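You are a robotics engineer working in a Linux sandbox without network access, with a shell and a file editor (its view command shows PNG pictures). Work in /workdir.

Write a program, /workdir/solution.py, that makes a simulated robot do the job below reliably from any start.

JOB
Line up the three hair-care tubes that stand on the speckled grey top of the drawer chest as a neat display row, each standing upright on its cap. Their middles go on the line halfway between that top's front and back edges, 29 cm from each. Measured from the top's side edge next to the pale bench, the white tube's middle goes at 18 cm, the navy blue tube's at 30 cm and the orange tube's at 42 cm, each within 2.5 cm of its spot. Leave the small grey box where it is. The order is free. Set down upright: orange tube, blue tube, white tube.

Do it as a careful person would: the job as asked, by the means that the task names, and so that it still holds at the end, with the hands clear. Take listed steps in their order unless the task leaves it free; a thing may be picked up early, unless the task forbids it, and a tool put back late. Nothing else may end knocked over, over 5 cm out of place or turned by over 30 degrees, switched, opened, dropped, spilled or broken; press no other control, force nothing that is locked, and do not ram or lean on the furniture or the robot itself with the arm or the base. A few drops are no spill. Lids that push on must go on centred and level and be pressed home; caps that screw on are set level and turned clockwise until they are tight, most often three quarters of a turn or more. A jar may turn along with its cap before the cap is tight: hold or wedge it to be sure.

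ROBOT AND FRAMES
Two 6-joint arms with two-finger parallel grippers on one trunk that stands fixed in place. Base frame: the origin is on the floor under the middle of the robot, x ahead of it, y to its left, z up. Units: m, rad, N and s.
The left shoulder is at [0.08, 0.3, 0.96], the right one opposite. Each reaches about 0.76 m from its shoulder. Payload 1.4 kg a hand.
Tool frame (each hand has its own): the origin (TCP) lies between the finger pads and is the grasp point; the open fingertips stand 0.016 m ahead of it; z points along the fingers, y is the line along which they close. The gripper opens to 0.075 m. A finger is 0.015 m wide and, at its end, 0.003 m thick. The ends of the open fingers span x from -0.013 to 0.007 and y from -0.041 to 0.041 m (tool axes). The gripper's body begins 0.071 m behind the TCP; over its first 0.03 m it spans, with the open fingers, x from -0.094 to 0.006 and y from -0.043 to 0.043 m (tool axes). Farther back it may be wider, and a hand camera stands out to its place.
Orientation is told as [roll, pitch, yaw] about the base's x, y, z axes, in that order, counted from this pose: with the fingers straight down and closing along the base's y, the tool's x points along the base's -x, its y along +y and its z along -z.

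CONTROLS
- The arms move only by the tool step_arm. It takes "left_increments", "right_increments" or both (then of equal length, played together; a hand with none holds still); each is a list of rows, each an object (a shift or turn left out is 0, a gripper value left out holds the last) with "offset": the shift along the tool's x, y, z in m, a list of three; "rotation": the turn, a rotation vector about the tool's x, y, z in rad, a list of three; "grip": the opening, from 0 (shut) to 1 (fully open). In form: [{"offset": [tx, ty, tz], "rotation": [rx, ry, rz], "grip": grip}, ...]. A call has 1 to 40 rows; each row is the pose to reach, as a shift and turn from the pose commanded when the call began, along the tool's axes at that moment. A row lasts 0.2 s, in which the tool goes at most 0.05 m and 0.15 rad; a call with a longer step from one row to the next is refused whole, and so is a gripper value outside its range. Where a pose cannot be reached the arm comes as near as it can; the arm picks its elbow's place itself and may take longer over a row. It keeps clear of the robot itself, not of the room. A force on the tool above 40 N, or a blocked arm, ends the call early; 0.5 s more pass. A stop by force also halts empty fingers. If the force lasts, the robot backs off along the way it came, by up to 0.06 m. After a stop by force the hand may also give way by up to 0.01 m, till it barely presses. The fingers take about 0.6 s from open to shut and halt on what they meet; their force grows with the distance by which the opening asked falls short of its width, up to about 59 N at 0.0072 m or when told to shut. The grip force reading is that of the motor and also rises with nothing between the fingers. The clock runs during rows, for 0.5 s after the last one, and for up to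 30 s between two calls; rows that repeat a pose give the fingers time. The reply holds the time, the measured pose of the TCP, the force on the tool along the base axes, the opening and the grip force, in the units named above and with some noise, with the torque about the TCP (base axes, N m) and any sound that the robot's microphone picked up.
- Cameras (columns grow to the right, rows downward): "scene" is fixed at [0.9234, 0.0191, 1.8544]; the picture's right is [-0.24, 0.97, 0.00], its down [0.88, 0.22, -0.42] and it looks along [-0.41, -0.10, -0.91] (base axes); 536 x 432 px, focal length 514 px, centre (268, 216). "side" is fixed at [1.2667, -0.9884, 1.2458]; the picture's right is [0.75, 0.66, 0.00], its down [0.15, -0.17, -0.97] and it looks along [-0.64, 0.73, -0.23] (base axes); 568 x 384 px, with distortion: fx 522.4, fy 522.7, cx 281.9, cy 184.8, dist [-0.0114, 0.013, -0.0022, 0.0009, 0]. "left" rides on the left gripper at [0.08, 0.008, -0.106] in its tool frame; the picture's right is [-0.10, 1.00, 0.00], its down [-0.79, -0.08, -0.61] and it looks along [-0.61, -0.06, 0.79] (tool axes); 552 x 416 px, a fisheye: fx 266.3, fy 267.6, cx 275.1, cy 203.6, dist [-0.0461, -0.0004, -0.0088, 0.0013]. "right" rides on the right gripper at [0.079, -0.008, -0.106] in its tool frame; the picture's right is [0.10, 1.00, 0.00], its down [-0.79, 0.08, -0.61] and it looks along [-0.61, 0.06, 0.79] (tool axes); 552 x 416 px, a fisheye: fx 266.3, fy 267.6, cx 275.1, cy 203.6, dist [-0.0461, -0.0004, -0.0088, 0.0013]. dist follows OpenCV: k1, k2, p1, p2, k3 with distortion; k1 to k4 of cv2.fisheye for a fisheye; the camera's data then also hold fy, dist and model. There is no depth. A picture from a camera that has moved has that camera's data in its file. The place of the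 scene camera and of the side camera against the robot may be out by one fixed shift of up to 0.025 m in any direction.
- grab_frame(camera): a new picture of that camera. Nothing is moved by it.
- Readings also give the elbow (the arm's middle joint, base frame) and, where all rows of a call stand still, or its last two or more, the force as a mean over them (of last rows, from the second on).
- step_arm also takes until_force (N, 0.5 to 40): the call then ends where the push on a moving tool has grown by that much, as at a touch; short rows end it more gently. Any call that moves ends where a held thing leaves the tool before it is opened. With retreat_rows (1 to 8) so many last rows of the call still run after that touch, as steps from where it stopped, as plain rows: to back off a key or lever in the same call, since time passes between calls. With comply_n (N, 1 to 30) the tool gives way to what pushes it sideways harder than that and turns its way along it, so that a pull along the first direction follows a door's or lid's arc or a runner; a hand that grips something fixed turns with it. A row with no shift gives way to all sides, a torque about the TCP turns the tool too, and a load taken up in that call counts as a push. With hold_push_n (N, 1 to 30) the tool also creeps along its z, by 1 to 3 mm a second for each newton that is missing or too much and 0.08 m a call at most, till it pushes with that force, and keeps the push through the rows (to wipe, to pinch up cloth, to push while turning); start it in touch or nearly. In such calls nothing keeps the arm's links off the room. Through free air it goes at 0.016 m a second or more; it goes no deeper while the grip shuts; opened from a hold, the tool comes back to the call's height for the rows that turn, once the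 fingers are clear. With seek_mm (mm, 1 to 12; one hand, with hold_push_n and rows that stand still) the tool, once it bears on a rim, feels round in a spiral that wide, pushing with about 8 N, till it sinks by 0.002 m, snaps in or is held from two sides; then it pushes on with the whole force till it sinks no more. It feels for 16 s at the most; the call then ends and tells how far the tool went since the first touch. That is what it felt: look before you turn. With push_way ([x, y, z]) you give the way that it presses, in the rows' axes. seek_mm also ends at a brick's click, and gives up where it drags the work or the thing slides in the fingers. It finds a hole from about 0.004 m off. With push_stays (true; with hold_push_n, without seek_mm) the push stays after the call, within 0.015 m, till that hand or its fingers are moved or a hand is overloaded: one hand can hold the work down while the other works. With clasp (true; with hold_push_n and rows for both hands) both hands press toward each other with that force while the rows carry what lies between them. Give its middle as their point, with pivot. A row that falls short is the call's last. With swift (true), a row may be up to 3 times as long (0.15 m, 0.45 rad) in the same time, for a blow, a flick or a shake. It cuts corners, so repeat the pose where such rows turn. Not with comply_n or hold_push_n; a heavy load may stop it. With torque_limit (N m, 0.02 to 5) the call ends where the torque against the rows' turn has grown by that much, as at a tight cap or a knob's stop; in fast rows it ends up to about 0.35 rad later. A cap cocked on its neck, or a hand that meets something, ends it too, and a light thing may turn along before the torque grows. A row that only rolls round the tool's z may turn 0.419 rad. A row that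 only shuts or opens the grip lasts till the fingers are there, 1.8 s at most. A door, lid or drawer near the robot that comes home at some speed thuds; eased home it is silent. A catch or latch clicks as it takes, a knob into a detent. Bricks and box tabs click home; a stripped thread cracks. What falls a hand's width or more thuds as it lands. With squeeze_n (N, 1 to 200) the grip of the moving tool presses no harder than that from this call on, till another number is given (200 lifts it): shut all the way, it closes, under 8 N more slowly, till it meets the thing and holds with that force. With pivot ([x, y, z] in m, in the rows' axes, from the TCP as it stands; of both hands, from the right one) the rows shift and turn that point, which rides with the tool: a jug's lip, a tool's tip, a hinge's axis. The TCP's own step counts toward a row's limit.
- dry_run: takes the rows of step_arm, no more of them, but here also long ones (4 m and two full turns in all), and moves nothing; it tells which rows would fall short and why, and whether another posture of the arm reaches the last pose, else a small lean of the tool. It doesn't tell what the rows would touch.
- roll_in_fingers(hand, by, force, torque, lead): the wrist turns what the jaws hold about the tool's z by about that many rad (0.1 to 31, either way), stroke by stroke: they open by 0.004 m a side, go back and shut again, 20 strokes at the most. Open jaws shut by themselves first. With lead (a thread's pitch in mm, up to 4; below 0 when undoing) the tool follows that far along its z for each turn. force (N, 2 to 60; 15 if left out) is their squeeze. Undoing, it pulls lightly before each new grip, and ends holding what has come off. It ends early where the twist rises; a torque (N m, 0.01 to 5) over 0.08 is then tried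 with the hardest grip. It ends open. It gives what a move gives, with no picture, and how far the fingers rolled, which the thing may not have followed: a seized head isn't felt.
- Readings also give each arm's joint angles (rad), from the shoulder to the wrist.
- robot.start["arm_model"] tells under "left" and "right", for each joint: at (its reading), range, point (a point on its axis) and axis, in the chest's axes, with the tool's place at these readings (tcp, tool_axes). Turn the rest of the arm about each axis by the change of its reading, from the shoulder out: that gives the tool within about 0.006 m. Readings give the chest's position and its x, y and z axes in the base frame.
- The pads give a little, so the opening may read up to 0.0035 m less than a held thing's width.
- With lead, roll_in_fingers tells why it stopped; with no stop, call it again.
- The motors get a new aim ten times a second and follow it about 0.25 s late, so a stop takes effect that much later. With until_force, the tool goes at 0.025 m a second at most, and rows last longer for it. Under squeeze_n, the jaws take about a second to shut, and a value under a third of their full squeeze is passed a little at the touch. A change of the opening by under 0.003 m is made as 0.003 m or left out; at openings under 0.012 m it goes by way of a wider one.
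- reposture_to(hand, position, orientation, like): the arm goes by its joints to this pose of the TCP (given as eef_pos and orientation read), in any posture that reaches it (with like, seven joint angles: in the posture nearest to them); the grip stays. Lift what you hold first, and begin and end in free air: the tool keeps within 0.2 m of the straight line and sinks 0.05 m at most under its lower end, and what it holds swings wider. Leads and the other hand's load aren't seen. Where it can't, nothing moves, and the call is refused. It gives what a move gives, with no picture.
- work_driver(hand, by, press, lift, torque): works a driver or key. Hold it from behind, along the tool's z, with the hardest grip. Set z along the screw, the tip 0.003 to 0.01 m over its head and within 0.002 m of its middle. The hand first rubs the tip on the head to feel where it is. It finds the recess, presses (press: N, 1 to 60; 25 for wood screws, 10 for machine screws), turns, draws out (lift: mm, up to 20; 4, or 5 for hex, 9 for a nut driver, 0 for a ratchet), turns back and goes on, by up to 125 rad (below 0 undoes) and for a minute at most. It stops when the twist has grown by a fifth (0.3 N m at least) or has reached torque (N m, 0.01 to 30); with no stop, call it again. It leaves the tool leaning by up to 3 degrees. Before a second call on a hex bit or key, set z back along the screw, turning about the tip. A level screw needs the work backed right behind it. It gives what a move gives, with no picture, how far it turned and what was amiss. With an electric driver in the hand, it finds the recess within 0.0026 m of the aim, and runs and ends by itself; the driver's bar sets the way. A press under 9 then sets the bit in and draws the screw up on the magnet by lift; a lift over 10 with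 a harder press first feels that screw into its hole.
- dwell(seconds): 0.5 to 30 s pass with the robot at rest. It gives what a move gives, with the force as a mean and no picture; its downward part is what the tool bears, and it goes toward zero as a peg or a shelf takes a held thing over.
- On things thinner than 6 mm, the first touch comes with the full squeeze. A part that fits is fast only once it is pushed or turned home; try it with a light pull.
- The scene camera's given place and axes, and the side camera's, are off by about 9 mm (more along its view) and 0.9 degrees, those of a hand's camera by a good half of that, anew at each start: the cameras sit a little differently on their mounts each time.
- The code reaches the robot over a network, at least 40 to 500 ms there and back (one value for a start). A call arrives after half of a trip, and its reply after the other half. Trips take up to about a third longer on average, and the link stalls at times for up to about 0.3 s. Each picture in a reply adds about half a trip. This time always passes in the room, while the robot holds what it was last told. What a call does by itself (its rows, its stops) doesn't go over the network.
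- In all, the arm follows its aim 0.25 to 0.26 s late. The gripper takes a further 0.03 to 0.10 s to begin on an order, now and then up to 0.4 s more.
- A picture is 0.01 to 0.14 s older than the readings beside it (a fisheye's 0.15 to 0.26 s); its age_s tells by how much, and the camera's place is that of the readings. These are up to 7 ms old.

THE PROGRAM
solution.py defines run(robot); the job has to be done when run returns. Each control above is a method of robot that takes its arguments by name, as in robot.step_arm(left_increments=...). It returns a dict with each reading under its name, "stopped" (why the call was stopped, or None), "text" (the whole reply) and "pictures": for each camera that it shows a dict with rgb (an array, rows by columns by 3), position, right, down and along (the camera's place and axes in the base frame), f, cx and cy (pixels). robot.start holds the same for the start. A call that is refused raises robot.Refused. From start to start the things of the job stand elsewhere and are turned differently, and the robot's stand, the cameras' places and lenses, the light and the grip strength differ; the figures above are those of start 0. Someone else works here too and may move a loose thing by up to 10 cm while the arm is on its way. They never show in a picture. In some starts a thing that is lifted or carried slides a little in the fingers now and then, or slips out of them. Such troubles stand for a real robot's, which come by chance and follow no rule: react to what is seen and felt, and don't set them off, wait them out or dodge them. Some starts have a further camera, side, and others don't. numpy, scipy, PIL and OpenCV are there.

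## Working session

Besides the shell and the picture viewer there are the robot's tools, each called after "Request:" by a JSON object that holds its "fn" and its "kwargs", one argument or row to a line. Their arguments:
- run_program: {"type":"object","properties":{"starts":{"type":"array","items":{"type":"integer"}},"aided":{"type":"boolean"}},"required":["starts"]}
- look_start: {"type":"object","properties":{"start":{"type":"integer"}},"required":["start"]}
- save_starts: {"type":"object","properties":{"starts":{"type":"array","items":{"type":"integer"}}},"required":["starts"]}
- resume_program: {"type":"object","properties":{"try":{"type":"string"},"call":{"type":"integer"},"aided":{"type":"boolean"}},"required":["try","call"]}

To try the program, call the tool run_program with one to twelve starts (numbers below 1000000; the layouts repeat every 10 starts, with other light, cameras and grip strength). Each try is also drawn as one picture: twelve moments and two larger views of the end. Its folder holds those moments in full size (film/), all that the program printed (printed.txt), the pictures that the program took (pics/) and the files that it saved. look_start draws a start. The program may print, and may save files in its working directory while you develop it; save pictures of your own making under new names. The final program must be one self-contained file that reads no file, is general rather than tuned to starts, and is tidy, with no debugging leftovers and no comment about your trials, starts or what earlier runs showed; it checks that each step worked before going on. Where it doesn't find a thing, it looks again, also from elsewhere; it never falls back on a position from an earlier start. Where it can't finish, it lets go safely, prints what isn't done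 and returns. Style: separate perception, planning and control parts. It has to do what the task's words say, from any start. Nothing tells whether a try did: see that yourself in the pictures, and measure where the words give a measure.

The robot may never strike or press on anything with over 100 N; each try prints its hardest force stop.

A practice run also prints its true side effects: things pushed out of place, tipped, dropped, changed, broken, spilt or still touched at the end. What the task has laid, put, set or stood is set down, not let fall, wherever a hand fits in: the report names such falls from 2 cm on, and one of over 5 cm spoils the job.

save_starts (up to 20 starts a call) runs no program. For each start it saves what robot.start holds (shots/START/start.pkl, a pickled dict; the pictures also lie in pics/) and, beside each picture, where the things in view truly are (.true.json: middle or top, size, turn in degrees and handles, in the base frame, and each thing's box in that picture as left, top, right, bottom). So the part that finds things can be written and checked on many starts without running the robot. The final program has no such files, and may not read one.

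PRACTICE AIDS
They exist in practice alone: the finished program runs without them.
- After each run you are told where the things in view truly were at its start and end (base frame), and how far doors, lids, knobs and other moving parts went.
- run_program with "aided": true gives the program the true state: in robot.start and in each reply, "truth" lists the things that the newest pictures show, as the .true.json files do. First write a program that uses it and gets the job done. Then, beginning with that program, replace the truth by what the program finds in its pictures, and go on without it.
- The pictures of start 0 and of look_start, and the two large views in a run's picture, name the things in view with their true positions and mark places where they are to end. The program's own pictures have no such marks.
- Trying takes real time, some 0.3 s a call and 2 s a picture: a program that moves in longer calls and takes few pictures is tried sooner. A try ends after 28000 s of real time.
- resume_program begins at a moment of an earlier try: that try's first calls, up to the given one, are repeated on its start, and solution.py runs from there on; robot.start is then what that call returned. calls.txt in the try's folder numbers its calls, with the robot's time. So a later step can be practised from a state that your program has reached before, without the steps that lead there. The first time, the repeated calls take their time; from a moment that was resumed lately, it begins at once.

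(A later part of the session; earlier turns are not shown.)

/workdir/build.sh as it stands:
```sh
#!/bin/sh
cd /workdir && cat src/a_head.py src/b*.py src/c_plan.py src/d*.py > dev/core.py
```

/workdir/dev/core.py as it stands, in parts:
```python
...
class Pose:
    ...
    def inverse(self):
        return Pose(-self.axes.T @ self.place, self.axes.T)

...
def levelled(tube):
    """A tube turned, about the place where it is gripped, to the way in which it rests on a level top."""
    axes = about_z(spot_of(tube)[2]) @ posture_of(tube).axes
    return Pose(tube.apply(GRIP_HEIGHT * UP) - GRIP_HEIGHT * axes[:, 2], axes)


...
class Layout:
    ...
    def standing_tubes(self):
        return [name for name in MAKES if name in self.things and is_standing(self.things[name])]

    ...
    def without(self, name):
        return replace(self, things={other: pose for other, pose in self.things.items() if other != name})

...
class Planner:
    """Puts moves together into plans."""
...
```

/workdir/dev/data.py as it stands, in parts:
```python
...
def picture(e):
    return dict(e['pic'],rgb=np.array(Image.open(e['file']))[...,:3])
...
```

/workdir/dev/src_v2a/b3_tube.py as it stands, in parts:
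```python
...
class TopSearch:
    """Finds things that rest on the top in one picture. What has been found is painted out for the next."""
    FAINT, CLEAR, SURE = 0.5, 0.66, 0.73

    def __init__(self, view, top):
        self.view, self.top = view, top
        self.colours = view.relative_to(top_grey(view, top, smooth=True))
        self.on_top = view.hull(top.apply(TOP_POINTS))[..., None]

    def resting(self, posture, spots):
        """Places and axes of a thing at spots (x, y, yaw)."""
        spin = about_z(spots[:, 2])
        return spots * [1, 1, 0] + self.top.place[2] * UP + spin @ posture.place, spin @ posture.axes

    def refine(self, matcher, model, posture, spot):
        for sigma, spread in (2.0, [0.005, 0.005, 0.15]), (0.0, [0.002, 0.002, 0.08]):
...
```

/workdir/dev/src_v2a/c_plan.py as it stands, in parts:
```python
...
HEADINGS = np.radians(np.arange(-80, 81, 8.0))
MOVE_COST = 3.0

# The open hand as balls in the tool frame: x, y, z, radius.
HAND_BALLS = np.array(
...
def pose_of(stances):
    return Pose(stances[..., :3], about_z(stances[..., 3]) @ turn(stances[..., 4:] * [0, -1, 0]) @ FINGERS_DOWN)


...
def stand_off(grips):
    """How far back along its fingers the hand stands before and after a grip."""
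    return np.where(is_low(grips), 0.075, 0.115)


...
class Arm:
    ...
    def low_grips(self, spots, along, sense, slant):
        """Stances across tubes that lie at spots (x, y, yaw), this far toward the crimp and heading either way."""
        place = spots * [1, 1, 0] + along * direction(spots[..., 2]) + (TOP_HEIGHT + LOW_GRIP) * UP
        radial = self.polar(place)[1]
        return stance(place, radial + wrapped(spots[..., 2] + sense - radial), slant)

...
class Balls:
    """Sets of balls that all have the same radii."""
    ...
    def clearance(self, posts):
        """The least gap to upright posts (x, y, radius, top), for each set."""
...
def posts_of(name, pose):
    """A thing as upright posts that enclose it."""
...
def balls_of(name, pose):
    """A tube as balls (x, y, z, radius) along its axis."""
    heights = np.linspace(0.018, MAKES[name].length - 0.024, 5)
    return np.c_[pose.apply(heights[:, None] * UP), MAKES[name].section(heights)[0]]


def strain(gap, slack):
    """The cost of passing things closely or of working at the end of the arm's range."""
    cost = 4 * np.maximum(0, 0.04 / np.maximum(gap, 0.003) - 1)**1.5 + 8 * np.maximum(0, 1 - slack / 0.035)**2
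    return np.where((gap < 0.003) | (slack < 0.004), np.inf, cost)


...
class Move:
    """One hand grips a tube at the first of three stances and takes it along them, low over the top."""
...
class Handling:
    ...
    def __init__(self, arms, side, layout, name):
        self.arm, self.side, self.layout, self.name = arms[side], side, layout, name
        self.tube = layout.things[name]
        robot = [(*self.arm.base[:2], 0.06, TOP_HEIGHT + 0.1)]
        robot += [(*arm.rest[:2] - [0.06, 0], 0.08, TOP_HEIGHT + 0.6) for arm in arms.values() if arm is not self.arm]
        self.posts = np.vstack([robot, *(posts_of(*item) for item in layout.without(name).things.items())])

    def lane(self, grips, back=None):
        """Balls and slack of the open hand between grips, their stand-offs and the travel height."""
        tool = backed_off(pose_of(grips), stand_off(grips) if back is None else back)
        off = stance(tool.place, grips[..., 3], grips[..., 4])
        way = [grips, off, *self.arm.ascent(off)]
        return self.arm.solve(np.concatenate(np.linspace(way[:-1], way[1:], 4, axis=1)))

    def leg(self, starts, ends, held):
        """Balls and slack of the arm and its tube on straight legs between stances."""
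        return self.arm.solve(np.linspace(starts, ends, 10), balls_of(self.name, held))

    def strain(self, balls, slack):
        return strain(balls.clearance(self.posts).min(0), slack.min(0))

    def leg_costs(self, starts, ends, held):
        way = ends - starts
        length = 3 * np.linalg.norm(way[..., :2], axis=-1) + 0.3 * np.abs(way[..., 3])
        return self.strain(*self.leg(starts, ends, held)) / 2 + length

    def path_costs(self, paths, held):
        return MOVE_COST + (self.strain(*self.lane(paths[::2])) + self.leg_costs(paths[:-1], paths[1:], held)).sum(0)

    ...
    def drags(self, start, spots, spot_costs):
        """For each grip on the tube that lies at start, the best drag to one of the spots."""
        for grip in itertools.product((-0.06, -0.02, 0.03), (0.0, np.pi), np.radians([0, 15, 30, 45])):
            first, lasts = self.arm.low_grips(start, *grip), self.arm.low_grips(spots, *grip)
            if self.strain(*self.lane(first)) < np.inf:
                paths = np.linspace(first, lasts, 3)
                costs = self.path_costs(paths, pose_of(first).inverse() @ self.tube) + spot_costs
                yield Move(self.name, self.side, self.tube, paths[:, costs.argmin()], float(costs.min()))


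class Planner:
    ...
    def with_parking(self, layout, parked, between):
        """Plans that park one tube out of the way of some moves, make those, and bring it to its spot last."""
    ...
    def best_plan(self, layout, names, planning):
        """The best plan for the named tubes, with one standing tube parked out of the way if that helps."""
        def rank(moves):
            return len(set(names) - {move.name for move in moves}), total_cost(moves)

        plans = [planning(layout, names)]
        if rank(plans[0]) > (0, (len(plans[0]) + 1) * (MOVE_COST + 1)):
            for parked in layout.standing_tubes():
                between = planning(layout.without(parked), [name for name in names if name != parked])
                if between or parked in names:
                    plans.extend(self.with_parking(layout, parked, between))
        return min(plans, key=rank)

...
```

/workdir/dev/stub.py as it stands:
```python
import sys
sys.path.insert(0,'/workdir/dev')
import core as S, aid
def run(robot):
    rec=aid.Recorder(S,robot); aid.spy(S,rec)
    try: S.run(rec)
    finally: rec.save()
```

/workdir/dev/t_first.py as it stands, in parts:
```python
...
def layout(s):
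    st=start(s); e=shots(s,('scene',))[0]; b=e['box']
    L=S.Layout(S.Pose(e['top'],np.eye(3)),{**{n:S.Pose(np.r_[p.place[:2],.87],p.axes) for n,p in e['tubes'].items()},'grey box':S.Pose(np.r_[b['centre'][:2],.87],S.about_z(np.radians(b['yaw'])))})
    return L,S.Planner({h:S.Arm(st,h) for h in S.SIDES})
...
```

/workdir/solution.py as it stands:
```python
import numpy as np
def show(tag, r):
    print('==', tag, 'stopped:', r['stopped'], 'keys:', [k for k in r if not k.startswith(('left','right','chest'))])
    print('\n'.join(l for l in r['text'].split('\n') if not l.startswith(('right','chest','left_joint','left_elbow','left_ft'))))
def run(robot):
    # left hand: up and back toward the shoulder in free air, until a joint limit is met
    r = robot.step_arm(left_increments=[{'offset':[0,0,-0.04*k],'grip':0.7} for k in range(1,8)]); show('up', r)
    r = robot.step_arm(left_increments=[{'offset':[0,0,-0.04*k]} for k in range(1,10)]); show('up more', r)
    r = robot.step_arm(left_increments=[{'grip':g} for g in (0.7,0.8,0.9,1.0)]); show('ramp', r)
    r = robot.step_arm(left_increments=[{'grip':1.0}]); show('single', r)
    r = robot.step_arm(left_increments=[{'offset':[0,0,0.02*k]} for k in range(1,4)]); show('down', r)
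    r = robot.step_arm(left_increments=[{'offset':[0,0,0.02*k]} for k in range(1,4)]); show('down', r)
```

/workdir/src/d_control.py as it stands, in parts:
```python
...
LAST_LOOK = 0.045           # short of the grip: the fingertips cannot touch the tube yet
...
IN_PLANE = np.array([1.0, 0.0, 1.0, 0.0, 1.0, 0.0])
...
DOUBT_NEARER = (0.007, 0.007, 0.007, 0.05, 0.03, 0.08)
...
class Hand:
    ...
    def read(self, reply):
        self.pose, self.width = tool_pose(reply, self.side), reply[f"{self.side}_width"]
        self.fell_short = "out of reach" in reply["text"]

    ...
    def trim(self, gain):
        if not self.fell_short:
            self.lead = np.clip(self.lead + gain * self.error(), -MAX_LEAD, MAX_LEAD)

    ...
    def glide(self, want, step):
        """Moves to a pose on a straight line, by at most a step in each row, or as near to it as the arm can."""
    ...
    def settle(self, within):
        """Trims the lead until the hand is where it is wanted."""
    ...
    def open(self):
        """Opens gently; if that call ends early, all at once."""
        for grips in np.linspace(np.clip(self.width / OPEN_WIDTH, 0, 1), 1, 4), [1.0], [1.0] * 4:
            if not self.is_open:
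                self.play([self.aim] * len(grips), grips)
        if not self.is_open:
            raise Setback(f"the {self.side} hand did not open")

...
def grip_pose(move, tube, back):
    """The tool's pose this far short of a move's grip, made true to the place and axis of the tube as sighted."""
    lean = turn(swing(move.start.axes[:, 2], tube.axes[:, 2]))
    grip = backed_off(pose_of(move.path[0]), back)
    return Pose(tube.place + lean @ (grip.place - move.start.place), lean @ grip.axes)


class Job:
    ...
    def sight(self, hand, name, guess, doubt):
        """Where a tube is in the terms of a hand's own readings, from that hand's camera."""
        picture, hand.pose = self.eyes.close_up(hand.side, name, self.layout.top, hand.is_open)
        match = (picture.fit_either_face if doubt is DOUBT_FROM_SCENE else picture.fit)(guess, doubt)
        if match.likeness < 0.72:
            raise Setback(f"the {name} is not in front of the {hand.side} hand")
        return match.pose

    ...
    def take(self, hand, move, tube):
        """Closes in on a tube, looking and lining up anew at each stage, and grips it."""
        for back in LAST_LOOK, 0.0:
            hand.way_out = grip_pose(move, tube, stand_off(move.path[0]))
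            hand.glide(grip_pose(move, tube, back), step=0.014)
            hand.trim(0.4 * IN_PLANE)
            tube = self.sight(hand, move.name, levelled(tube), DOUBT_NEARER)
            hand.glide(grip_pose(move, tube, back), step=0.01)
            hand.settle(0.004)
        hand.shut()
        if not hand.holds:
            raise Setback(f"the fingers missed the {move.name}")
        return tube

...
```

```bash
cd /workdir; grep -n -A26 "plan orange tube left \[\[605" runs/025_start27/trace.txt | cut -c1-200; grep -n -A16 -m1 "plan navy tube right \[\[463, -20, 894, 98, 45\]" runs/025_start28/trace.txt | cut -c1-200; cat /tmp/first_before.txt | cut -c1-200 | head -50
```

```text
111:   plan orange tube left [[605, 124, 894, 26, 45], [489, 15, 894, -20, 45], [374, -95, 894, -66, 45]] 19.8
112- 74  171.6 step_arm<travel<approach     l [0.555 0.103 1.184] [ -1 -70  18] w75.1 f0
113- 75  171.6 grab<survey<check_unmoved    scene
114-   saw o[-46, 93]L n[-103, 242] w[-219, 212] g[169, 162] top[625, 18]
115- 76  174.7 step_arm<approach<make       l [0.556 0.101 1.007] [  0 -61  21] w75.1 f0
116- 77  176.0 step_arm<approach<make       l [0.556 0.099 0.958] [  0 -45  26] w75.1 f0
117- 78  176.0 grab<survey<check_unmoved    scene
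118-   saw o[-47, 93]?L n[-102, 242] w[-219, 213] g[169, 162] top[625, 18]
119- 79  176.0 grab<close_up<sight          left
120-   fit q0.89 foot[573, 111, 31] d[-6, 0, 2] yaw26 tilt93
121-   fit q0.82 foot[572, 111, 30] d[-7, 0, 1] yaw25 tilt91
122-   in hand [111, 5, -62] lead[0, 0, 8, 0, 0, 0]
123- 80  179.7 step_arm<take<make           l [0.568 0.106 0.937] [ -1 -48  26] w75.1 f0
124- 81  179.7 grab<close_up<sight          left
125-   fit q0.74 foot[556, 102, 32] d[-17, -9, -5] yaw27 tilt92
126-   in hand [78, 3, -38] lead[0, 0, 4, 0, 1, 0]
127- 82  182.3 step_arm<take<make           l [0.552 0.101 0.923] [  2 -49  25] w75.1 f0
128- 83  183.2 step_arm<settle<take         l [0.551 0.101 0.928] [  1 -50  27] w75.1 f0
129- 84  184.8 step_arm<take<make           l [0.58  0.115 0.911] [ -1 -51  29] w75.1 f0
130- 85  184.8 grab<close_up<sight          left
131-   fit q0.92 foot[543, 97, 55] d[-13, -5, 16] yaw25 tilt102
132-   in hand [48, -2, -4] lead[0, -1, 4, 1, -8, 6]
133- 86  187.6 step_arm<take<make           l [0.569 0.109 0.923] [  0 -41  25] w75.1 f0
134- 87  188.6 step_arm<settle<take         l [0.57  0.109 0.922] [ -1 -40  26] w75.1 f0
135- 88  189.6 step_arm<settle<take         l [0.569 0.109 0.917] [  0 -40  26] w75.1 f0
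136- 89  193.9 step_arm<shut<take           l [0.57  0.109 0.916] [  0 -40  26] w0.0 f11 | o [582, 116, 28, 97, 26]
137-## Setback: the fingers missed the orange tube.
166:   plan navy tube right [[463, -20, 894, 98, 45], [421, -73, 894, 104, 45], [378, -126, 894, 109, 45]] 3.5
167-108  218.5 step_arm<travel<approach     r [ 0.471 -0.075  1.184] [  0 -70  69] w74.8 f0
168-109  218.5 grab<survey<check_unmoved    scene
169-   saw o[7, -118] n[-159, -18]L w[-73, 59] g[174, -52] top[618, 27]
170-110  221.6 step_arm<approach<make       r [ 0.472 -0.074  1.008] [ -1 -60  81] w74.8 f0
171-111  223.3 step_arm<approach<make       r [ 0.47  -0.073  0.959] [  0 -45  98] w74.8 f0
172-112  223.3 grab<survey<check_unmoved    scene
173-   saw o[7, -118] n[-159, -18]?L w[-73, 59] g[174, -52] top[618, 27]
174-113  223.3 grab<close_up<sight          right
175-   fit q0.93 foot[462, 9, 30] d[3, 0, 1] yaw-82 tilt96
176-   fit q0.62 foot[462, 11, 30] d[3, 2, 1] yaw-82 tilt97
177-   in hand [-6, -2, -68] lead[0, 0, 8, 0, 0, 0]
178-114  227.0 step_arm<take<make           r [ 0.472 -0.051  0.942] [ -1 -45  99] w74.8 f0
179-115  227.0 grab<close_up<sight          right
180-   fit q0.91 foot[462, 10, 31] d[0, 2, 0] yaw-82 tilt97
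181-   in hand [-26, 3, -51] lead[0, 0, 2, 0, 7, 0]
182-116  229.1 step_arm<take<make           r [ 0.471 -0.051  0.938] [ -1 -45  99] w74.8 f0
0  |   ol c 7.7 [41 98 84 22 35 42 24 66] |   nl c 3.4 [138 124 143  40 131  73  40  57] |   wl c 4.2 [ 55 126  62  44 135  97  37  38]
1  |   or c 5.3 [ 49  96 134  37  32  25  38  68] |   nl c 3.4 [153 142 128  44 143  58  44  57] |   wl c 4.4 [ 63  83  33  47 146  85  41  38]
2  |   or c 4.4 [ 37  67  39  70 112 138  37  39] |   wl c 3.9 [45 99 98 44 59 45 45 74] |   or c 3.6 [125 109 133 170 198  63 170 188] |   nl c 4.3 [ 91 132 136  36  83  41  36  53]
3  |   or c 9.9 [ 37  67 137  42  46  16  22  45] |   nl c 3.7 [108  93 105  43 118  55  43  50] |   wl c 4.1 [ 72 106  86  45 145  84  42  40]
4  |   ol c 4.6 [41 98 72 31 35 39 34 68] |   nl c 3.4 [142 128 140  40 129  73  40  57] |   wl c 4.3 [ 65 109  51  44 135  97  37  38]
5  |   ol c 5.5 [ 41  98 114  27  26  42  39  68] |   nl c 3.6 [ 96  85  87  40 118  73  40  51] |   wl c 4.1 [106 138 106  44 135  97  41  42]
6  |   or c10.8 [ 43  82 135  47  43  13  18  39] |   nr c 5.6 [130 128  97  32  63  30  32  26] |   wl c 4.2 [ 82  99  73  49 135  60  38  36]
7  |   ol c 4.3 [ 41  98 145  69  92  79  38  46] |   wl c 3.9 [ 83 132 115  40  55  72  54 104] |   nl c 4.2 [ 83 105 127  43  95  38  40  53] |   or c 3.6 [ 90  81  78  41 112  92  41  59]
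8  |   or c 3.8 [ 49  96 132  36  39  74  39  68] |   nl c 3.4 [117 140 130  40 127  73  40  57] |   wl c 4.5 [ 83  89  38  42 135  97  37  38]
9  |   ol c 5.2 [41 98 83 31 35 27 34 68] |   nl c 3.4 [145 143 126  40 129  56  40  57] |   wl c 4.3 [ 66 145  49  44 124  76  43  56]
```

```bash
cd /workdir; python - <<'EOF'
def sub(p,old,new):
    s=open(p).read(); assert s.count(old)==1,(p,old,s.count(old)); open(p,'w').write(s.replace(old,new))
# hand camera: no expectation, higher bar
sub('src/b3_tube.py','''    """Finds things that rest on the top in one picture. What has been found is painted out for the next."""
    FAINT, CLEAR, SURE = 0.5, 0.66, 0.73

    def __init__(self, view, top):
        self.view, self.top = view, top
''','''    """Finds things that rest on the top in one picture. What has been found is painted out for the next.
    A hand's fisheye shows much of the room behind the things, so its matches have to be closer."""

    def __init__(self, view, top):
        self.view, self.top = view, top
        self.faint, self.clear, self.sure = (0.78, 0.78, 0.78) if view.fisheye else (0.5, 0.66, 0.73)
''')
s=open('src/b3_tube.py').read()
for a in 'FAINT','CLEAR','SURE': s=s.replace('self.'+a,'self.'+a.lower())
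open('src/b3_tube.py','w').write(s)
# drags: only the sighting from the stand-off
sub('src/d_control.py','''        """Closes in on a tube, looking and lining up anew at each stage, and grips it."""
        for back in LAST_LOOK, 0.0:
            hand.way_out = grip_pose(move, tube, stand_off(move.path[0]))
            hand.glide(grip_pose(move, tube, back), step=0.014)
            hand.trim(0.4 * IN_PLANE)
            tube = self.sight(hand, move.name, levelled(tube), DOUBT_NEARER)
            hand.glide(grip_pose(move, tube, back), step=0.01)
            hand.settle(0.004)
''','''        """Closes in on a tube and grips it, lining up anew at each stage. A drag's grip can hide the tube."""
        for back in LAST_LOOK, 0.0:
            hand.way_out = grip_pose(move, tube, stand_off(move.path[0]))
            hand.glide(grip_pose(move, tube, back), step=0.014)
            if not move.is_drag:
                hand.trim(0.4 * IN_PLANE)
                tube = self.sight(hand, move.name, levelled(tube), DOUBT_NEARER)
                hand.glide(grip_pose(move, tube, back), step=0.01)
            hand.settle(0.004)
''')
# planning
sub('src/c_plan.py','''        self.posts = np.vstack([robot, *(posts_of(*item) for item in layout.without(name).things.items())])
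''','''        self.posts = np.vstack([robot, *(posts_of(*item) for item in layout.without(name).things.items())])
        balls = balls_of(name, self.tube)
        self.load = Balls(balls[:, :3], balls[:, 3])
        self.leeway = max(0.0, 0.02 - self.load.clearance(self.posts))
''')
sub('src/c_plan.py','''    def strain(self, balls, slack):
        return strain(balls.clearance(self.posts).min(0), slack.min(0))

    def leg_costs(self, starts, ends, held):
        way = ends - starts
        length = 3 * np.linalg.norm(way[..., :2], axis=-1) + 0.3 * np.abs(way[..., 3])
        return self.strain(*self.leg(starts, ends, held)) / 2 + length
''','''    def strain(self, balls, slack, leeway=0.0):
        return strain((balls.clearance(self.posts) + leeway).min(0), slack.min(0))

    def leg_costs(self, starts, ends, held):
        """A tube that starts close to a neighbour has leeway until it has moved off."""
        balls, slack = self.leg(starts, ends, held)
        moved = np.linalg.norm(balls.centres[..., -len(self.load.radii):, :] - self.load.centres, axis=-1).mean(-1)
        way = ends - starts
        length = 3 * np.linalg.norm(way[..., :2], axis=-1) + 0.3 * np.abs(way[..., 3])
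        return self.strain(balls, slack, self.leeway * np.maximum(0, 1 - moved / 0.1)) / 2 + length
''')
sub('src/c_plan.py','''        """For each grip on the tube that lies at start, the best drag to one of the spots."""
        for grip in itertools.product((-0.06, -0.02, 0.03), (0.0, np.pi), np.radians([0, 15, 30, 45])):
            first, lasts = self.arm.low_grips(start, *grip), self.arm.low_grips(spots, *grip)
            if self.strain(*self.lane(first)) < np.inf:
                paths = np.linspace(first, lasts, 3)
                costs = self.path_costs(paths, pose_of(first).inverse() @ self.tube) + spot_costs
                yield Move(self.name, self.side, self.tube, paths[:, costs.argmin()], float(costs.min()))
''','''        """For each grip on the tube that lies at start, the best drags to one of the spots, turning early or late."""
        for grip in itertools.product((-0.06, -0.02, 0.03), (0.0, np.pi), np.radians([0, 15, 30, 45])):
            first, lasts = self.arm.low_grips(start, *grip), self.arm.low_grips(spots, *grip)
            if self.strain(*self.lane(first)) == np.inf:
                continue
            for shifted, turned in (0.5, 0.5), (0.7, 0.1), (0.15, 0.7):
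                middles = first + (lasts - first) * [shifted, shifted, 0, turned, 0]
                paths = np.array(np.broadcast_arrays(first, middles, lasts))
                costs = self.path_costs(paths, pose_of(first).inverse() @ self.tube) + spot_costs
                yield Move(self.name, self.side, self.tube, paths[:, costs.argmin()], float(costs.min()))
''')
sub('src/c_plan.py','''            for parked in layout.standing_tubes():
                between = planning(layout.without(parked), [name for name in names if name != parked])
                if between or parked in names:
                    plans.extend(self.with_parking(layout, parked, between))
''','''            for parked in sorted(layout.seen.intersection(layout.standing_tubes())):
                between = planning(layout.without(parked), [name for name in names if name != parked])
                if (between or parked in names) and all(move.cost < MARGINAL_COST for move in between):
                    plans.extend(self.with_parking(layout, parked, between))
''')
sub('src/c_plan.py','MOVE_COST = 3.0\n','MOVE_COST = 3.0\nMARGINAL_COST = 30.0        # a move that costs more may no longer fit after the next look\n')
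EOF
./build.sh; cat dev/t_first.py; cat dev/truthlay.py
```

```text
from data import *
import time
def layout(s):
    st=start(s); e=shots(s,('scene',))[0]; b=e['box']
    L=S.Layout(S.Pose(e['top'],np.eye(3)),{**{n:S.Pose(np.r_[p.place[:2],.87],p.axes) for n,p in e['tubes'].items()},'grey box':S.Pose(np.r_[b['centre'][:2],.87],S.about_z(np.radians(b['yaw'])))})
    return L,S.Planner({h:S.Arm(st,h) for h in S.SIDES})
if __name__=='__main__':
  print([(l.axes[2,1].round(2),S.posture_of(l) is l) for l in S.LYING])
  for s in range(10):
    L,P=layout(s); o=f'{s} '; t0=time.time()
    for k in range(6):
        names=[n for n in S.MAKES if L.miss(n)>.015]
        if not names: break
        m=P.next_move(L,names); H=S.Handling(P.arms,m.side,L,m.name); g=[]
        for p in m.path[::2]:
            balls,sl=H.lane(p); c=balls.clearance(H.posts); g+=[c[:4].min(),c[4:].min(),sl.min()]
        balls,sl=H.leg(m.path[:-1],m.path[1:],S.pose_of(m.path[0]).inverse()@m.start); g+=[balls.clearance(H.posts).min()]
        o+=f"\n   {m.name[0]}{m.side[0]} c{m.cost:4.1f} {np.round(np.array(g)*1e3).astype(int)}"; L=m.outcome(L)
    print(o.replace('\n',' |'),f'{time.time()-t0:.1f}s')
import numpy as np
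def layout_from_truth(S,things,top=None):
    tubes={};cl=[]
    for t in things:
        if 'worktop' in t['name']: top=S.Pose(np.array(t['top']),np.eye(3))
        elif t['name'].endswith('tube'):
            n=t['name'].split()[0]
            tubes[n]=S.Pose(np.array([*t['centre'][:2],t['foot_top_z'][0]-.007]),S.about_z(np.radians(t['yaw'])))
        elif 'box' in t['name']: cl.append((*t['centre'][:2],.039,.998))
    return S.Layout(top,tubes,np.array(cl).reshape(-1,4))
```

```bash
cd /workdir/dev; python - <<'EOF'
s=open('t_first.py').read()
s=s.replace("    return L,S.Planner(","    L=S.replace(L,seen=frozenset(L.things))\n    return L,S.Planner(")
open('t_first.py','w').write(s)
EOF
python t_first.py | cut -c1-210; rm -f /tmp/falls.pkl; timeout 560 python t_rescue.py > /tmp/rescue2.txt; cut -c1-150 /tmp/rescue2.txt
```

```text
[(np.float64(0.99), True), (np.float64(-0.99), True)]
0  |   ol c 7.4 [41 96 83 23 37 42 24] |   nl c 3.4 [149 149 143  40 129  72  40] |   wl c 4.2 [ 55 126  60  44 134  96  36] 2.1s
1  |   or c 4.6 [ 49  94 133  33  33  41  38] |   nl c 3.4 [153 165 127  44 141  56  44] |   wl c 4.4 [ 63  82  33  47 144  83  36] 2.4s
2  |   ol c 4.4 [ 41  96 128  51 101  79  34] |   wl c 3.9 [44 99 97 44 58 43 44] |   or c 3.6 [139 139 153 170 211  61 170] |   nl c 4.3 [ 91 156 135  36  81  41  36] 5.0s
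3  |   or c 8.2 [ 37  66 150  59  63  32  22] |   nl c 3.7 [118 118 153  43 120  54  43] |   wl c 4.1 [ 72 105  85  45 143  83  39] 9.7s
4  |   ol c 4.6 [41 96 72 31 36 39 34] |   nl c 3.4 [149 152 139  40 127  72  40] |   wl c 4.3 [ 65 108  50  44 134  96  36] 2.7s
5  |   ol c 5.2 [ 41  96 114  28  28  42  39] |   nl c 3.6 [ 97  97 138  40 119  72  40] |   wl c 4.1 [106 137 105  44 134  96  40] 3.3s
6  |   or c12.4 [ 37  66 145  31  60  35  17] |   nr c 4.8 [128 128  96  37  46  42  26] |   wl c 4.2 [ 60  98  72  49 134  58  37] |   or c 3.3 [ 84 175 117  48 110  71  48] 10.0s
7  |   ol c 4.3 [ 41  96 145  69  92  78  38] |   wl c 3.9 [ 83 131 114  40  54  71  54] |   nl c 4.2 [ 83 138 155  43  95  37  40] |   or c 3.6 [ 84  84 130  41 110  91  41] 8.9s
8  |   or c 3.8 [ 49  94 131  36  44  73  39] |   nl c 3.4 [117 163 129  40 125  72  40] |   wl c 4.5 [ 67  67  35  42 134  96  41] 2.6s
9  |   ol c 5.1 [41 96 82 31 36 27 34] |   nl c 3.4 [145 166 125  40 127  55  40] |   wl c 4.3 [ 66 143  48  44 123  75  43] 1.9s
7 o [ 0.372 -0.154] r0.34 rel 32 OK   2s orD3 orR3 or4
8 w [0.408 0.117] r0.39 rel  4 OK   1s wlD3 wlR3 wl4
2 o [ 0.454 -0.165] r0.42 rel 14 OK   1s orD3 orR4 or4 nl4
8 w [ 0.458 -0.173] r0.42 rel  9 OK   2s wrD3 wrR3 wl4
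1 o [ 0.455 -0.112] r0.44 rel 26 OK   1s orD3 orR4 or5 nl3 wl4
3 w [ 0.44  -0.078] r0.44 rel 63 OK   2s wrD3 wrR3 wl4
6 w [ 0.468 -0.146] r0.44 rel 30 OK   1s wrD3 wrR4 wl5 or3
0 w [ 0.453 -0.069] r0.46 rel 16 OK   2s wlD4 wrR3 wl4
4 w [ 0.479 -0.105] r0.46 rel 82 OK   1s wlD3 wrR3 wl4
6 w [ 0.463 -0.079] r0.46 rel 77 OK   1s wrD4 wrR4 wl6 or3
7 n [0.468 0.08 ] r0.46 rel 15 OK   1s nlD4 nlR3 nr4 or4
3 w [0.484 0.087] r0.47 rel 20 OK   2s wlD3 wlR3 wl4
4 n [0.476 0.08 ] r0.47 rel 16 OK   1s nlD4 nlR3 nl4 wl4
4 w [ 0.453 -0.035] r0.47 rel 74 OK   2s wlD3 wrR3 wl4
5 n [0.485 0.088] r0.47 rel 12 OK   1s nlD4 nlR3 nl4 wl4
6 w [ 0.435 -0.024] r0.47 rel 79 OK   1s wrD4 wrR4 wl6 or3
7 w [0.505 0.118] r0.48 rel 14 OK   1s wlD4 wlR4 or4 wl4 nl5
0 n [0.531 0.17 ] r0.49 rel 82 FAIL 7s wr12
5 w [0.503 0.101] r0.49 rel 40 OK   1s wlD3 wlR3 wl4
7 o [ 0.507 -0.101] r0.49 rel 38 OK   2s orD4 orR3 or4
8 w [0.486 0.067] r0.49 rel 60 OK   1s wlD3 wlR3 wl4
5 w [0.52  0.115] r0.50 rel 26 OK   1s wlD4 wlR3 wl4
7 n [ 0.485 -0.01 ] r0.51 rel 36 OK   4s or5 nrD4 nlR3 nr4 or3
9 w [0.542 0.115] r0.52 rel 54 OK   1s wrD4 wlR4 wl4
0 n [0.578 0.184] r0.53 rel 74 FAIL 6s wl13
3 n [0.533 0.042] r0.54 rel 11 OK   1s nlD4 nlR3 nl4 wl4
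4 w [ 0.529 -0.033] r0.54 rel 74 OK   2s wlD6 wrR3 wl4
2 n [ 0.552 -0.05 ] r0.55 rel 45 OK   1s nrD4 nlR4 nl4
5 o [0.525 0.014] r0.55 rel 23 OK   4s nl4 olD4 olR3 ol4 nl4 wl4
5 o [ 0.583 -0.142] r0.55 rel 82 FAIL 2s nl4 wl4
1 n [0.541 0.007] r0.56 rel  8 OK   1s nlD4 nlR3 nl4 wl4
2 o [0.607 0.195] r0.56 rel 57 OK   2s wl5 olD7 orR4 or4 wl4 nl4
8 n [ 0.561 -0.043] r0.56 rel 37 OK   5s ol104 nrD18 nlR4 nr4 or6 wl4
0 n [0.594 0.071] r0.58 rel 43 OK   1s nlD5 nlR4 nl4 wl4
0 o [ 0.621 -0.148] r0.58 rel 87 FAIL 2s nl3 wl4
1 o [ 0.596 -0.076] r0.58 rel 81 FAIL 7s wr3 wl16
6 n [0.571 0.021] r0.58 rel  2 OK   2s nlD4 nlR4 nr5 wl4 or3
6 o [ 0.591 -0.062] r0.58 rel 62 OK   7s nl22 wr4 olD6 orR4 or3 wl3
9 w [0.634 0.236] r0.58 rel 62 FAIL 1s
2 n [0.591 0.046] r0.59 rel  7 OK   1s nlD4 nlR4 nl4
1 n [0.614 0.064] r0.60 rel 89 OK   6s nrD21 nlR3 nl4 wl4
3 w [0.618 0.092] r0.60 rel 62 OK   5s nl4 wrD4 wlR3 nl4 wl4
9 n [0.64  0.151] r0.60 rel 57 FAIL 3s
3 o [0.634 0.083] r0.61 rel 83 FAIL 8s
8 o [ 0.637 -0.097] r0.61 rel 21 OK   6s nr7 orD5 olR3 nr4 or5 wl4
9 o [0.63  0.071] r0.61 rel 82 FAIL 7s
1 w [0.621 0.04 ] r0.62 rel 34 OK   8s nr6 wrD4 wlR3 nl4 wl4
2 n [ 0.613 -0.008] r0.62 rel 55 FAIL 1s
4 o [ 0.63  -0.011] r0.64 rel  4 OK   4s nr9 orD7 olR3 ol4 nr7 wl4
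9 o [ 0.779 -0.047] r0.76 rel 23 FAIL 1s nl3 wl4
0.78
```

```bash
cd /workdir; cp dev/stub.py solution.py
```

```text
(no output)
```

Request:
{"fn": "run_program", "kwargs": {
  "starts": [30,31,32,33,34,35,36,37,38,39],
  "aided": true
}}

```text
start 30: the program ran to its end; ended at 170 s after 119 calls; force stops 0; side effects: none; picture: runs/027_start30/film.png
truly, at the start (base frame, m): orange conditioner tube middle [0.5, -0.018, 0.969], turned 110.0 degrees; supply chest worktop top [0.62, 0.02, 0.87], turned 90.0 degrees; navy hair mask tube middle [0.52, 0.112, 0.974], turned 60.0 degrees; white scalp cream tube middle [0.51, -0.158, 0.959], turned 130.0 degrees; scalp cream flip lid middle [0.51, -0.158, 0.873], turned to -0.0 degrees (shut 0.0, open 150.0); hair mask flip lid middle [0.52, 0.112, 0.873], turned to -0.0 degrees (shut 0.0, open 150.0); conditioner flip lid middle [0.5, -0.018, 0.873], turned to -0.0 degrees (shut 0.0, open 150.0)
truly, at the end (base frame, m): orange conditioner tube middle [0.623, -0.102, 0.969], turned 88.0 degrees; supply chest worktop top [0.62, 0.02, 0.87], turned 90.0 degrees; navy hair mask tube middle [0.621, 0.014, 0.974], turned 60.0 degrees; white scalp cream tube middle [0.619, 0.141, 0.959], turned 146.0 degrees
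truly, parts that move: scalp cream flip lid turns from 0 (shut) to 150 (open) degrees: -0 at the start, -0 to -0 on the way, -0 at the end; hair mask flip lid turns from 0 (shut) to 150 (open) degrees: -0 at the start, -0 to -0 on the way, -0 at the end; conditioner flip lid turns from 0 (shut) to 150 (open) degrees: -0 at the start, -0 to -0 on the way, -0 at the end; top supply chest drawer slides from 0 (shut) to 445 (open) mm: 0 at the start, 0 to 0 on the way, 0 at the end; second supply chest drawer slides from 0 (shut) to 445 (open) mm: 0 at the start, 0 to 0 on the way, 0 at the end

start 31: the program ran to its end; ended at 161 s after 114 calls; force stops 0; side effects: none; picture: runs/027_start31/film.png
truly, at the start (base frame, m): orange conditioner tube middle [0.5, -0.094, 0.969], turned 110.0 degrees; supply chest worktop top [0.62, -0.03, 0.87], turned 90.0 degrees; navy hair mask tube middle [0.52, 0.036, 0.974], turned 60.0 degrees; white scalp cream tube middle [0.51, -0.234, 0.959], turned 130.0 degrees; scalp cream flip lid middle [0.51, -0.234, 0.873], turned to -0.0 degrees (shut 0.0, open 150.0); conditioner flip lid middle [0.5, -0.094, 0.873], turned to -0.0 degrees (shut 0.0, open 150.0); hair mask flip lid middle [0.52, 0.036, 0.873], turned to -0.0 degrees (shut 0.0, open 150.0)
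truly, at the end (base frame, m): orange conditioner tube middle [0.613, -0.148, 0.969], turned 79.0 degrees; supply chest worktop top [0.62, -0.03, 0.87], turned 90.0 degrees; navy hair mask tube middle [0.622, -0.029, 0.974], turned 60.0 degrees; white scalp cream tube middle [0.614, 0.091, 0.959], turned 146.0 degrees; conditioner flip lid middle [0.613, -0.148, 0.873], turned to -0.0 degrees (shut 0.0, open 150.0)
truly, parts that move: scalp cream flip lid turns from 0 (shut) to 150 (open) degrees: -0 at the start, -0 to -0 on the way, -0 at the end; conditioner flip lid turns from 0 (shut) to 150 (open) degrees: -0 at the start, -0 to -0 on the way, -0 at the end; hair mask flip lid turns from 0 (shut) to 150 (open) degrees: -0 at the start, -0 to -0 on the way, -0 at the end; top supply chest drawer slides from 0 (shut) to 445 (open) mm: 0 at the start, 0 to 0 on the way, 0 at the end; second supply chest drawer slides from 0 (shut) to 445 (open) mm: 0 at the start, 0 to 0 on the way, 0 at the end

start 32: the program ran to its end; ended at 249 s after 156 calls; force stops 0; side effects: none; picture: runs/027_start32/film.png
truly, at the start (base frame, m): orange conditioner tube middle [0.55, 0.134, 0.969], turned 110.0 degrees; supply chest worktop top [0.67, 0.02, 0.87], turned 90.0 degrees; navy hair mask tube middle [0.57, 0.264, 0.974], turned 60.0 degrees; white scalp cream tube middle [0.56, -0.006, 0.959], turned 130.0 degrees; hair mask flip lid middle [0.57, 0.264, 0.873], turned to -0.0 degrees (shut 0.0, open 150.0); conditioner flip lid middle [0.55, 0.134, 0.873], turned to -0.0 degrees (shut 0.0, open 150.0); scalp cream flip lid middle [0.56, -0.006, 0.873], turned to -0.0 degrees (shut 0.0, open 150.0)
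truly, at the end (base frame, m): orange conditioner tube middle [0.667, -0.096, 0.969], turned 95.0 degrees; supply chest worktop top [0.67, 0.02, 0.87], turned 90.0 degrees; navy hair mask tube middle [0.679, 0.012, 0.974], turned 59.0 degrees; white scalp cream tube middle [0.672, 0.133, 0.959], turned 170.0 degrees
truly, parts that move: hair mask flip lid turns from 0 (shut) to 150 (open) degrees: -0 at the start, -0 to -0 on the way, -0 at the end; conditioner flip lid turns from 0 (shut) to 150 (open) degrees: -0 at the start, -0 to -0 on the way, -0 at the end; scalp cream flip lid turns from 0 (shut) to 150 (open) degrees: -0 at the start, -0 to -0 on the way, -0 at the end; top supply chest drawer slides from 0 (shut) to 445 (open) mm: 0 at the start, 0 to 0 on the way, 0 at the end; second supply chest drawer slides from 0 (shut) to 445 (open) mm: 0 at the start, 0 to 0 on the way, 0 at the end

start 33: the program ran to its end; ended at 370 s after 230 calls; force stops 0; side effects: none; picture: runs/027_start33/film.png
truly, at the start (base frame, m): orange conditioner tube middle [0.431, -0.03, 0.969], turned 110.0 degrees; supply chest worktop top [0.62, -0.03, 0.87], turned 90.0 degrees; navy hair mask tube middle [0.451, 0.1, 0.974], turned 60.0 degrees; white scalp cream tube middle [0.441, -0.17, 0.959], turned 130.0 degrees; scalp cream flip lid middle [0.441, -0.17, 0.873], turned to -0.0 degrees (shut 0.0, open 150.0); hair mask flip lid middle [0.451, 0.1, 0.873], turned to -0.0 degrees (shut 0.0, open 150.0); conditioner flip lid middle [0.431, -0.03, 0.873], turned to -0.0 degrees (shut 0.0, open 150.0)
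truly, at the end (base frame, m): orange conditioner tube middle [0.617, -0.148, 0.969], turned 93.0 degrees; supply chest worktop top [0.62, -0.03, 0.87], turned 90.0 degrees; navy hair mask tube middle [0.625, -0.03, 0.974], turned 68.0 degrees; white scalp cream tube middle [0.61, 0.081, 0.959], turned 62.0 degrees
truly, parts that move: scalp cream flip lid turns from 0 (shut) to 150 (open) degrees: -0 at the start, -0 to -0 on the way, -0 at the end; hair mask flip lid turns from 0 (shut) to 150 (open) degrees: -0 at the start, -0 to -0 on the way, -0 at the end; conditioner flip lid turns from 0 (shut) to 150 (open) degrees: -0 at the start, -0 to -0 on the way, -0 at the end; top supply chest drawer slides from 0 (shut) to 445 (open) mm: 0 at the start, 0 to 0 on the way, 0 at the end; second supply chest drawer slides from 0 (shut) to 445 (open) mm: 0 at the start, 0 to 0 on the way, 0 at the end
Setback: the left hand was stopped: stopped in row 6 (left hand): the held thing left the tool; the commanded pose is now the measured one.

start 34: the program ran to its end; ended at 176 s after 119 calls; force stops 0; side effects: none; picture: runs/027_start34/film.png
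truly, at the start (base frame, m): orange conditioner tube middle [0.5, -0.038, 0.969], turned 110.0 degrees; supply chest worktop top [0.62, 0.02, 0.87], turned 90.0 degrees; navy hair mask tube middle [0.52, 0.092, 0.974], turned 60.0 degrees; white scalp cream tube middle [0.51, -0.178, 0.959], turned 130.0 degrees; scalp cream flip lid middle [0.51, -0.178, 0.873], turned to -0.0 degrees (shut 0.0, open 150.0); hair mask flip lid middle [0.52, 0.092, 0.873], turned to -0.0 degrees (shut 0.0, open 150.0); conditioner flip lid middle [0.5, -0.038, 0.873], turned to -0.0 degrees (shut 0.0, open 150.0)
truly, at the end (base frame, m): orange conditioner tube middle [0.616, -0.103, 0.969], turned 97.0 degrees; supply chest worktop top [0.62, 0.02, 0.87], turned 90.0 degrees; navy hair mask tube middle [0.627, 0.023, 0.974], turned 52.0 degrees; white scalp cream tube middle [0.612, 0.135, 0.959], turned 129.0 degrees; scalp cream flip lid middle [0.613, 0.136, 0.873], turned to -0.0 degrees (shut 0.0, open 150.0)
truly, parts that move: scalp cream flip lid turns from 0 (shut) to 150 (open) degrees: -0 at the start, -0 to -0 on the way, -0 at the end; hair mask flip lid turns from 0 (shut) to 150 (open) degrees: -0 at the start, -0 to -0 on the way, -0 at the end; conditioner flip lid turns from 0 (shut) to 150 (open) degrees: -0 at the start, -0 to -0 on the way, -0 at the end; top supply chest drawer slides from 0 (shut) to 445 (open) mm: 0 at the start, 0 to 0 on the way, 0 at the end

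start 35: the program ran to its end; ended at 186 s after 121 calls; force stops 0; side effects: none; picture: runs/027_start35/film.png
truly, at the start (base frame, m): orange conditioner tube middle [0.432, 0.02, 0.969], turned 110.0 degrees; supply chest worktop top [0.62, 0.02, 0.87], turned 90.0 degrees; navy hair mask tube middle [0.452, 0.15, 0.974], turned 60.0 degrees; white scalp cream tube middle [0.442, -0.12, 0.959], turned 130.0 degrees; hair mask flip lid middle [0.452, 0.15, 0.873], turned to -0.0 degrees (shut 0.0, open 150.0); scalp cream flip lid middle [0.442, -0.12, 0.873], turned to -0.0 degrees (shut 0.0, open 150.0); conditioner flip lid middle [0.432, 0.02, 0.873], turned to -0.0 degrees (shut 0.0, open 150.0)
truly, at the end (base frame, m): orange conditioner tube middle [0.615, -0.1, 0.969], turned 87.0 degrees; supply chest worktop top [0.62, 0.02, 0.87], turned 90.0 degrees; navy hair mask tube middle [0.626, 0.02, 0.974], turned 57.0 degrees; white scalp cream tube middle [0.627, 0.141, 0.959], turned 147.0 degrees
truly, parts that move: hair mask flip lid turns from 0 (shut) to 150 (open) degrees: -0 at the start, -0 to -0 on the way, -0 at the end; scalp cream flip lid turns from 0 (shut) to 150 (open) degrees: -0 at the start, -0 to -0 on the way, -0 at the end; conditioner flip lid turns from 0 (shut) to 150 (open) degrees: -0 at the start, -0 to -0 on the way, -0 at the end; top supply chest drawer slides from 0 (shut) to 445 (open) mm: 0 at the start, 0 to 0 on the way, 0 at the end; second supply chest drawer slides from 0 (shut) to 445 (open) mm: 0 at the start, 0 to 0 on the way, 0 at the end

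start 36: the program ran to its end; ended at 263 s after 168 calls; force stops 0; side effects: none; picture: runs/027_start36/film.png
truly, at the start (base frame, m): orange conditioner tube middle [0.455, -0.03, 0.969], turned 110.0 degrees; supply chest worktop top [0.67, -0.03, 0.87], turned 90.0 degrees; navy hair mask tube middle [0.475, 0.1, 0.974], turned 60.0 degrees; white scalp cream tube middle [0.465, -0.17, 0.959], turned 130.0 degrees; scalp cream flip lid middle [0.465, -0.17, 0.873], turned to -0.0 degrees (shut 0.0, open 150.0); hair mask flip lid middle [0.475, 0.1, 0.873], turned to -0.0 degrees (shut 0.0, open 150.0); conditioner flip lid middle [0.455, -0.03, 0.873], turned to -0.0 degrees (shut 0.0, open 150.0)
truly, at the end (base frame, m): orange conditioner tube middle [0.669, -0.151, 0.969], turned 166.0 degrees; supply chest worktop top [0.67, -0.03, 0.87], turned 90.0 degrees; navy hair mask tube middle [0.671, -0.029, 0.974], turned 28.0 degrees; white scalp cream tube middle [0.661, 0.089, 0.959], turned 106.0 degrees
truly, parts that move: scalp cream flip lid turns from 0 (shut) to 150 (open) degrees: -0 at the start, -0 to -0 on the way, -0 at the end; hair mask flip lid turns from 0 (shut) to 150 (open) degrees: -0 at the start, -0 to -0 on the way, -0 at the end; conditioner flip lid turns from 0 (shut) to 150 (open) degrees: -0 at the start, -0 to -0 on the way, -0 at the end; top supply chest drawer slides from 0 (shut) to 445 (open) mm: 0 at the start, 0 to 0 on the way, 0 at the end; second supply chest drawer slides from 0 (shut) to 445 (open) mm: 0 at the start, 0 to 0 on the way, 0 at the end

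start 37: the program ran to its end; ended at 219 s after 155 calls; force stops 0; side effects: none; picture: runs/027_start37/film.png
truly, at the start (base frame, m): orange conditioner tube middle [0.5, 0.13, 0.969], turned 110.0 degrees; supply chest worktop top [0.62, 0.02, 0.87], turned 90.0 degrees; navy hair mask tube middle [0.52, 0.26, 0.974], turned 60.0 degrees; white scalp cream tube middle [0.51, -0.01, 0.959], turned 130.0 degrees; hair mask flip lid middle [0.52, 0.26, 0.873], turned to -0.0 degrees (shut 0.0, open 150.0); conditioner flip lid middle [0.5, 0.13, 0.873], turned to -0.0 degrees (shut 0.0, open 150.0); scalp cream flip lid middle [0.51, -0.01, 0.873], turned to -0.0 degrees (shut 0.0, open 150.0)
truly, at the end (base frame, m): orange conditioner tube middle [0.617, -0.101, 0.969], turned 86.0 degrees; supply chest worktop top [0.62, 0.02, 0.87], turned 90.0 degrees; navy hair mask tube middle [0.624, 0.022, 0.974], turned 58.0 degrees; white scalp cream tube middle [0.62, 0.145, 0.959], turned 163.0 degrees
truly, parts that move: hair mask flip lid turns from 0 (shut) to 150 (open) degrees: -0 at the start, -0 to -0 on the way, -0 at the end; conditioner flip lid turns from 0 (shut) to 150 (open) degrees: -0 at the start, -0 to -0 on the way, -0 at the end; scalp cream flip lid turns from 0 (shut) to 150 (open) degrees: -0 at the start, -0 to -0 on the way, -0 at the end; top supply chest drawer slides from 0 (shut) to 445 (open) mm: 0 at the start, 0 to 0 on the way, 0 at the end; second supply chest drawer slides from 0 (shut) to 445 (open) mm: 0 at the start, 0 to 0 on the way, 0 at the end

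start 38: the program ran to its end; ended at 199 s after 115 calls; force stops 0; side effects: none; picture: runs/027_start38/film.png
truly, at the start (base frame, m): orange conditioner tube middle [0.5, -0.087, 0.969], turned 110.0 degrees; supply chest worktop top [0.62, 0.02, 0.87], turned 90.0 degrees; navy hair mask tube middle [0.52, 0.043, 0.974], turned 60.0 degrees; white scalp cream tube middle [0.51, -0.227, 0.959], turned 130.0 degrees; scalp cream flip lid middle [0.51, -0.227, 0.873], turned to -0.0 degrees (shut 0.0, open 150.0); conditioner flip lid middle [0.5, -0.087, 0.873], turned to -0.0 degrees (shut 0.0, open 150.0); hair mask flip lid middle [0.52, 0.043, 0.873], turned to -0.0 degrees (shut 0.0, open 150.0); top supply chest drawer middle [0.686, 0.02, 0.744], slid to 0.0 (shut 0.0, open 0.445)
truly, at the end (base frame, m): orange conditioner tube middle [0.619, -0.097, 0.969], turned 94.0 degrees; supply chest worktop top [0.62, 0.02, 0.87], turned 90.0 degrees; navy hair mask tube middle [0.626, 0.017, 0.974], turned 63.0 degrees; white scalp cream tube middle [0.631, 0.145, 0.959], turned 147.0 degrees
truly, parts that move: scalp cream flip lid turns from 0 (shut) to 150 (open) degrees: -0 at the start, -0 to -0 on the way, -0 at the end; conditioner flip lid turns from 0 (shut) to 150 (open) degrees: -0 at the start, -0 to -0 on the way, -0 at the end; hair mask flip lid turns from 0 (shut) to 150 (open) degrees: -0 at the start, -0 to -0 on the way, -0 at the end; top supply chest drawer slides from 0 (shut) to 445 (open) mm: 0 at the start, 0 to 0 on the way, 0 at the end

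start 39: the program ran to its end; ended at 168 s after 118 calls; force stops 0; side effects: none; picture: runs/027_start39/film.png
truly, at the start (base frame, m): orange conditioner tube middle [0.55, 0.012, 0.969], turned 110.0 degrees; supply chest worktop top [0.67, 0.07, 0.87], turned 90.0 degrees; navy hair mask tube middle [0.57, 0.142, 0.974], turned 60.0 degrees; white scalp cream tube middle [0.56, -0.128, 0.959], turned 130.0 degrees; scalp cream flip lid middle [0.56, -0.128, 0.873], turned to -0.0 degrees (shut 0.0, open 150.0); hair mask flip lid middle [0.57, 0.142, 0.873], turned to -0.0 degrees (shut 0.0, open 150.0); conditioner flip lid middle [0.55, 0.012, 0.873], turned to -0.0 degrees (shut 0.0, open 150.0)
truly, at the end (base frame, m): orange conditioner tube middle [0.675, -0.058, 0.969], turned 95.0 degrees; supply chest worktop top [0.67, 0.07, 0.87], turned 90.0 degrees; navy hair mask tube middle [0.677, 0.071, 0.974], turned 60.0 degrees; white scalp cream tube middle [0.671, 0.193, 0.959], turned 153.0 degrees
truly, parts that move: scalp cream flip lid turns from 0 (shut) to 150 (open) degrees: -0 at the start, -0 to -0 on the way, -0 at the end; hair mask flip lid turns from 0 (shut) to 150 (open) degrees: -0 at the start, -0 to -0 on the way, -0 at the end; conditioner flip lid turns from 0 (shut) to 150 (open) degrees: -0 at the start, -0 to -0 on the way, -0 at the end; top supply chest drawer slides from 0 (shut) to 445 (open) mm: 0 at the start, 0 to 0 on the way, 0 at the end; second supply chest drawer slides from 0 (shut) to 445 (open) mm: 0 at the start, 0 to 0 on the way, 0 at the end
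```

```bash
cd /workdir; python dev/summ.py 'runs/027_*' 2>&1 | cut -c1-260; grep -n "TEXT" runs/027_*/trace.txt | cut -c1-330 | head -40
```

```text
Traceback (most recent call last):
  File "/workdir/dev/summ.py", line 19, in <module>
    print(d[5:],'miss',miss,'maxtilt',[round(tilt[n]) for n in S.MAKES],'release z/tilt',' '.join(drops),'lift',np.percentile(lifts,[0,50,100]).round().astype(int),brush or '')
                                                                                                                ~~~~~~~~~~~~~^^^^^^^^^^^^^^^^^^
IndexError: index -1 is out of bounds for axis 0 with size 0
runs/027_start33/trace.txt:152:100  146.7 bring<carry<make             l [ 0.471 -0.14   1.015] [-12 -74 -26] w24.4 f20 STOP stopped in row 6 (left hand): the held thing left the tool; the commanded pose is now the measured one TEXT stopped in row 6 (left hand): the held thing left the tool; the commanded pose is now the measure
```

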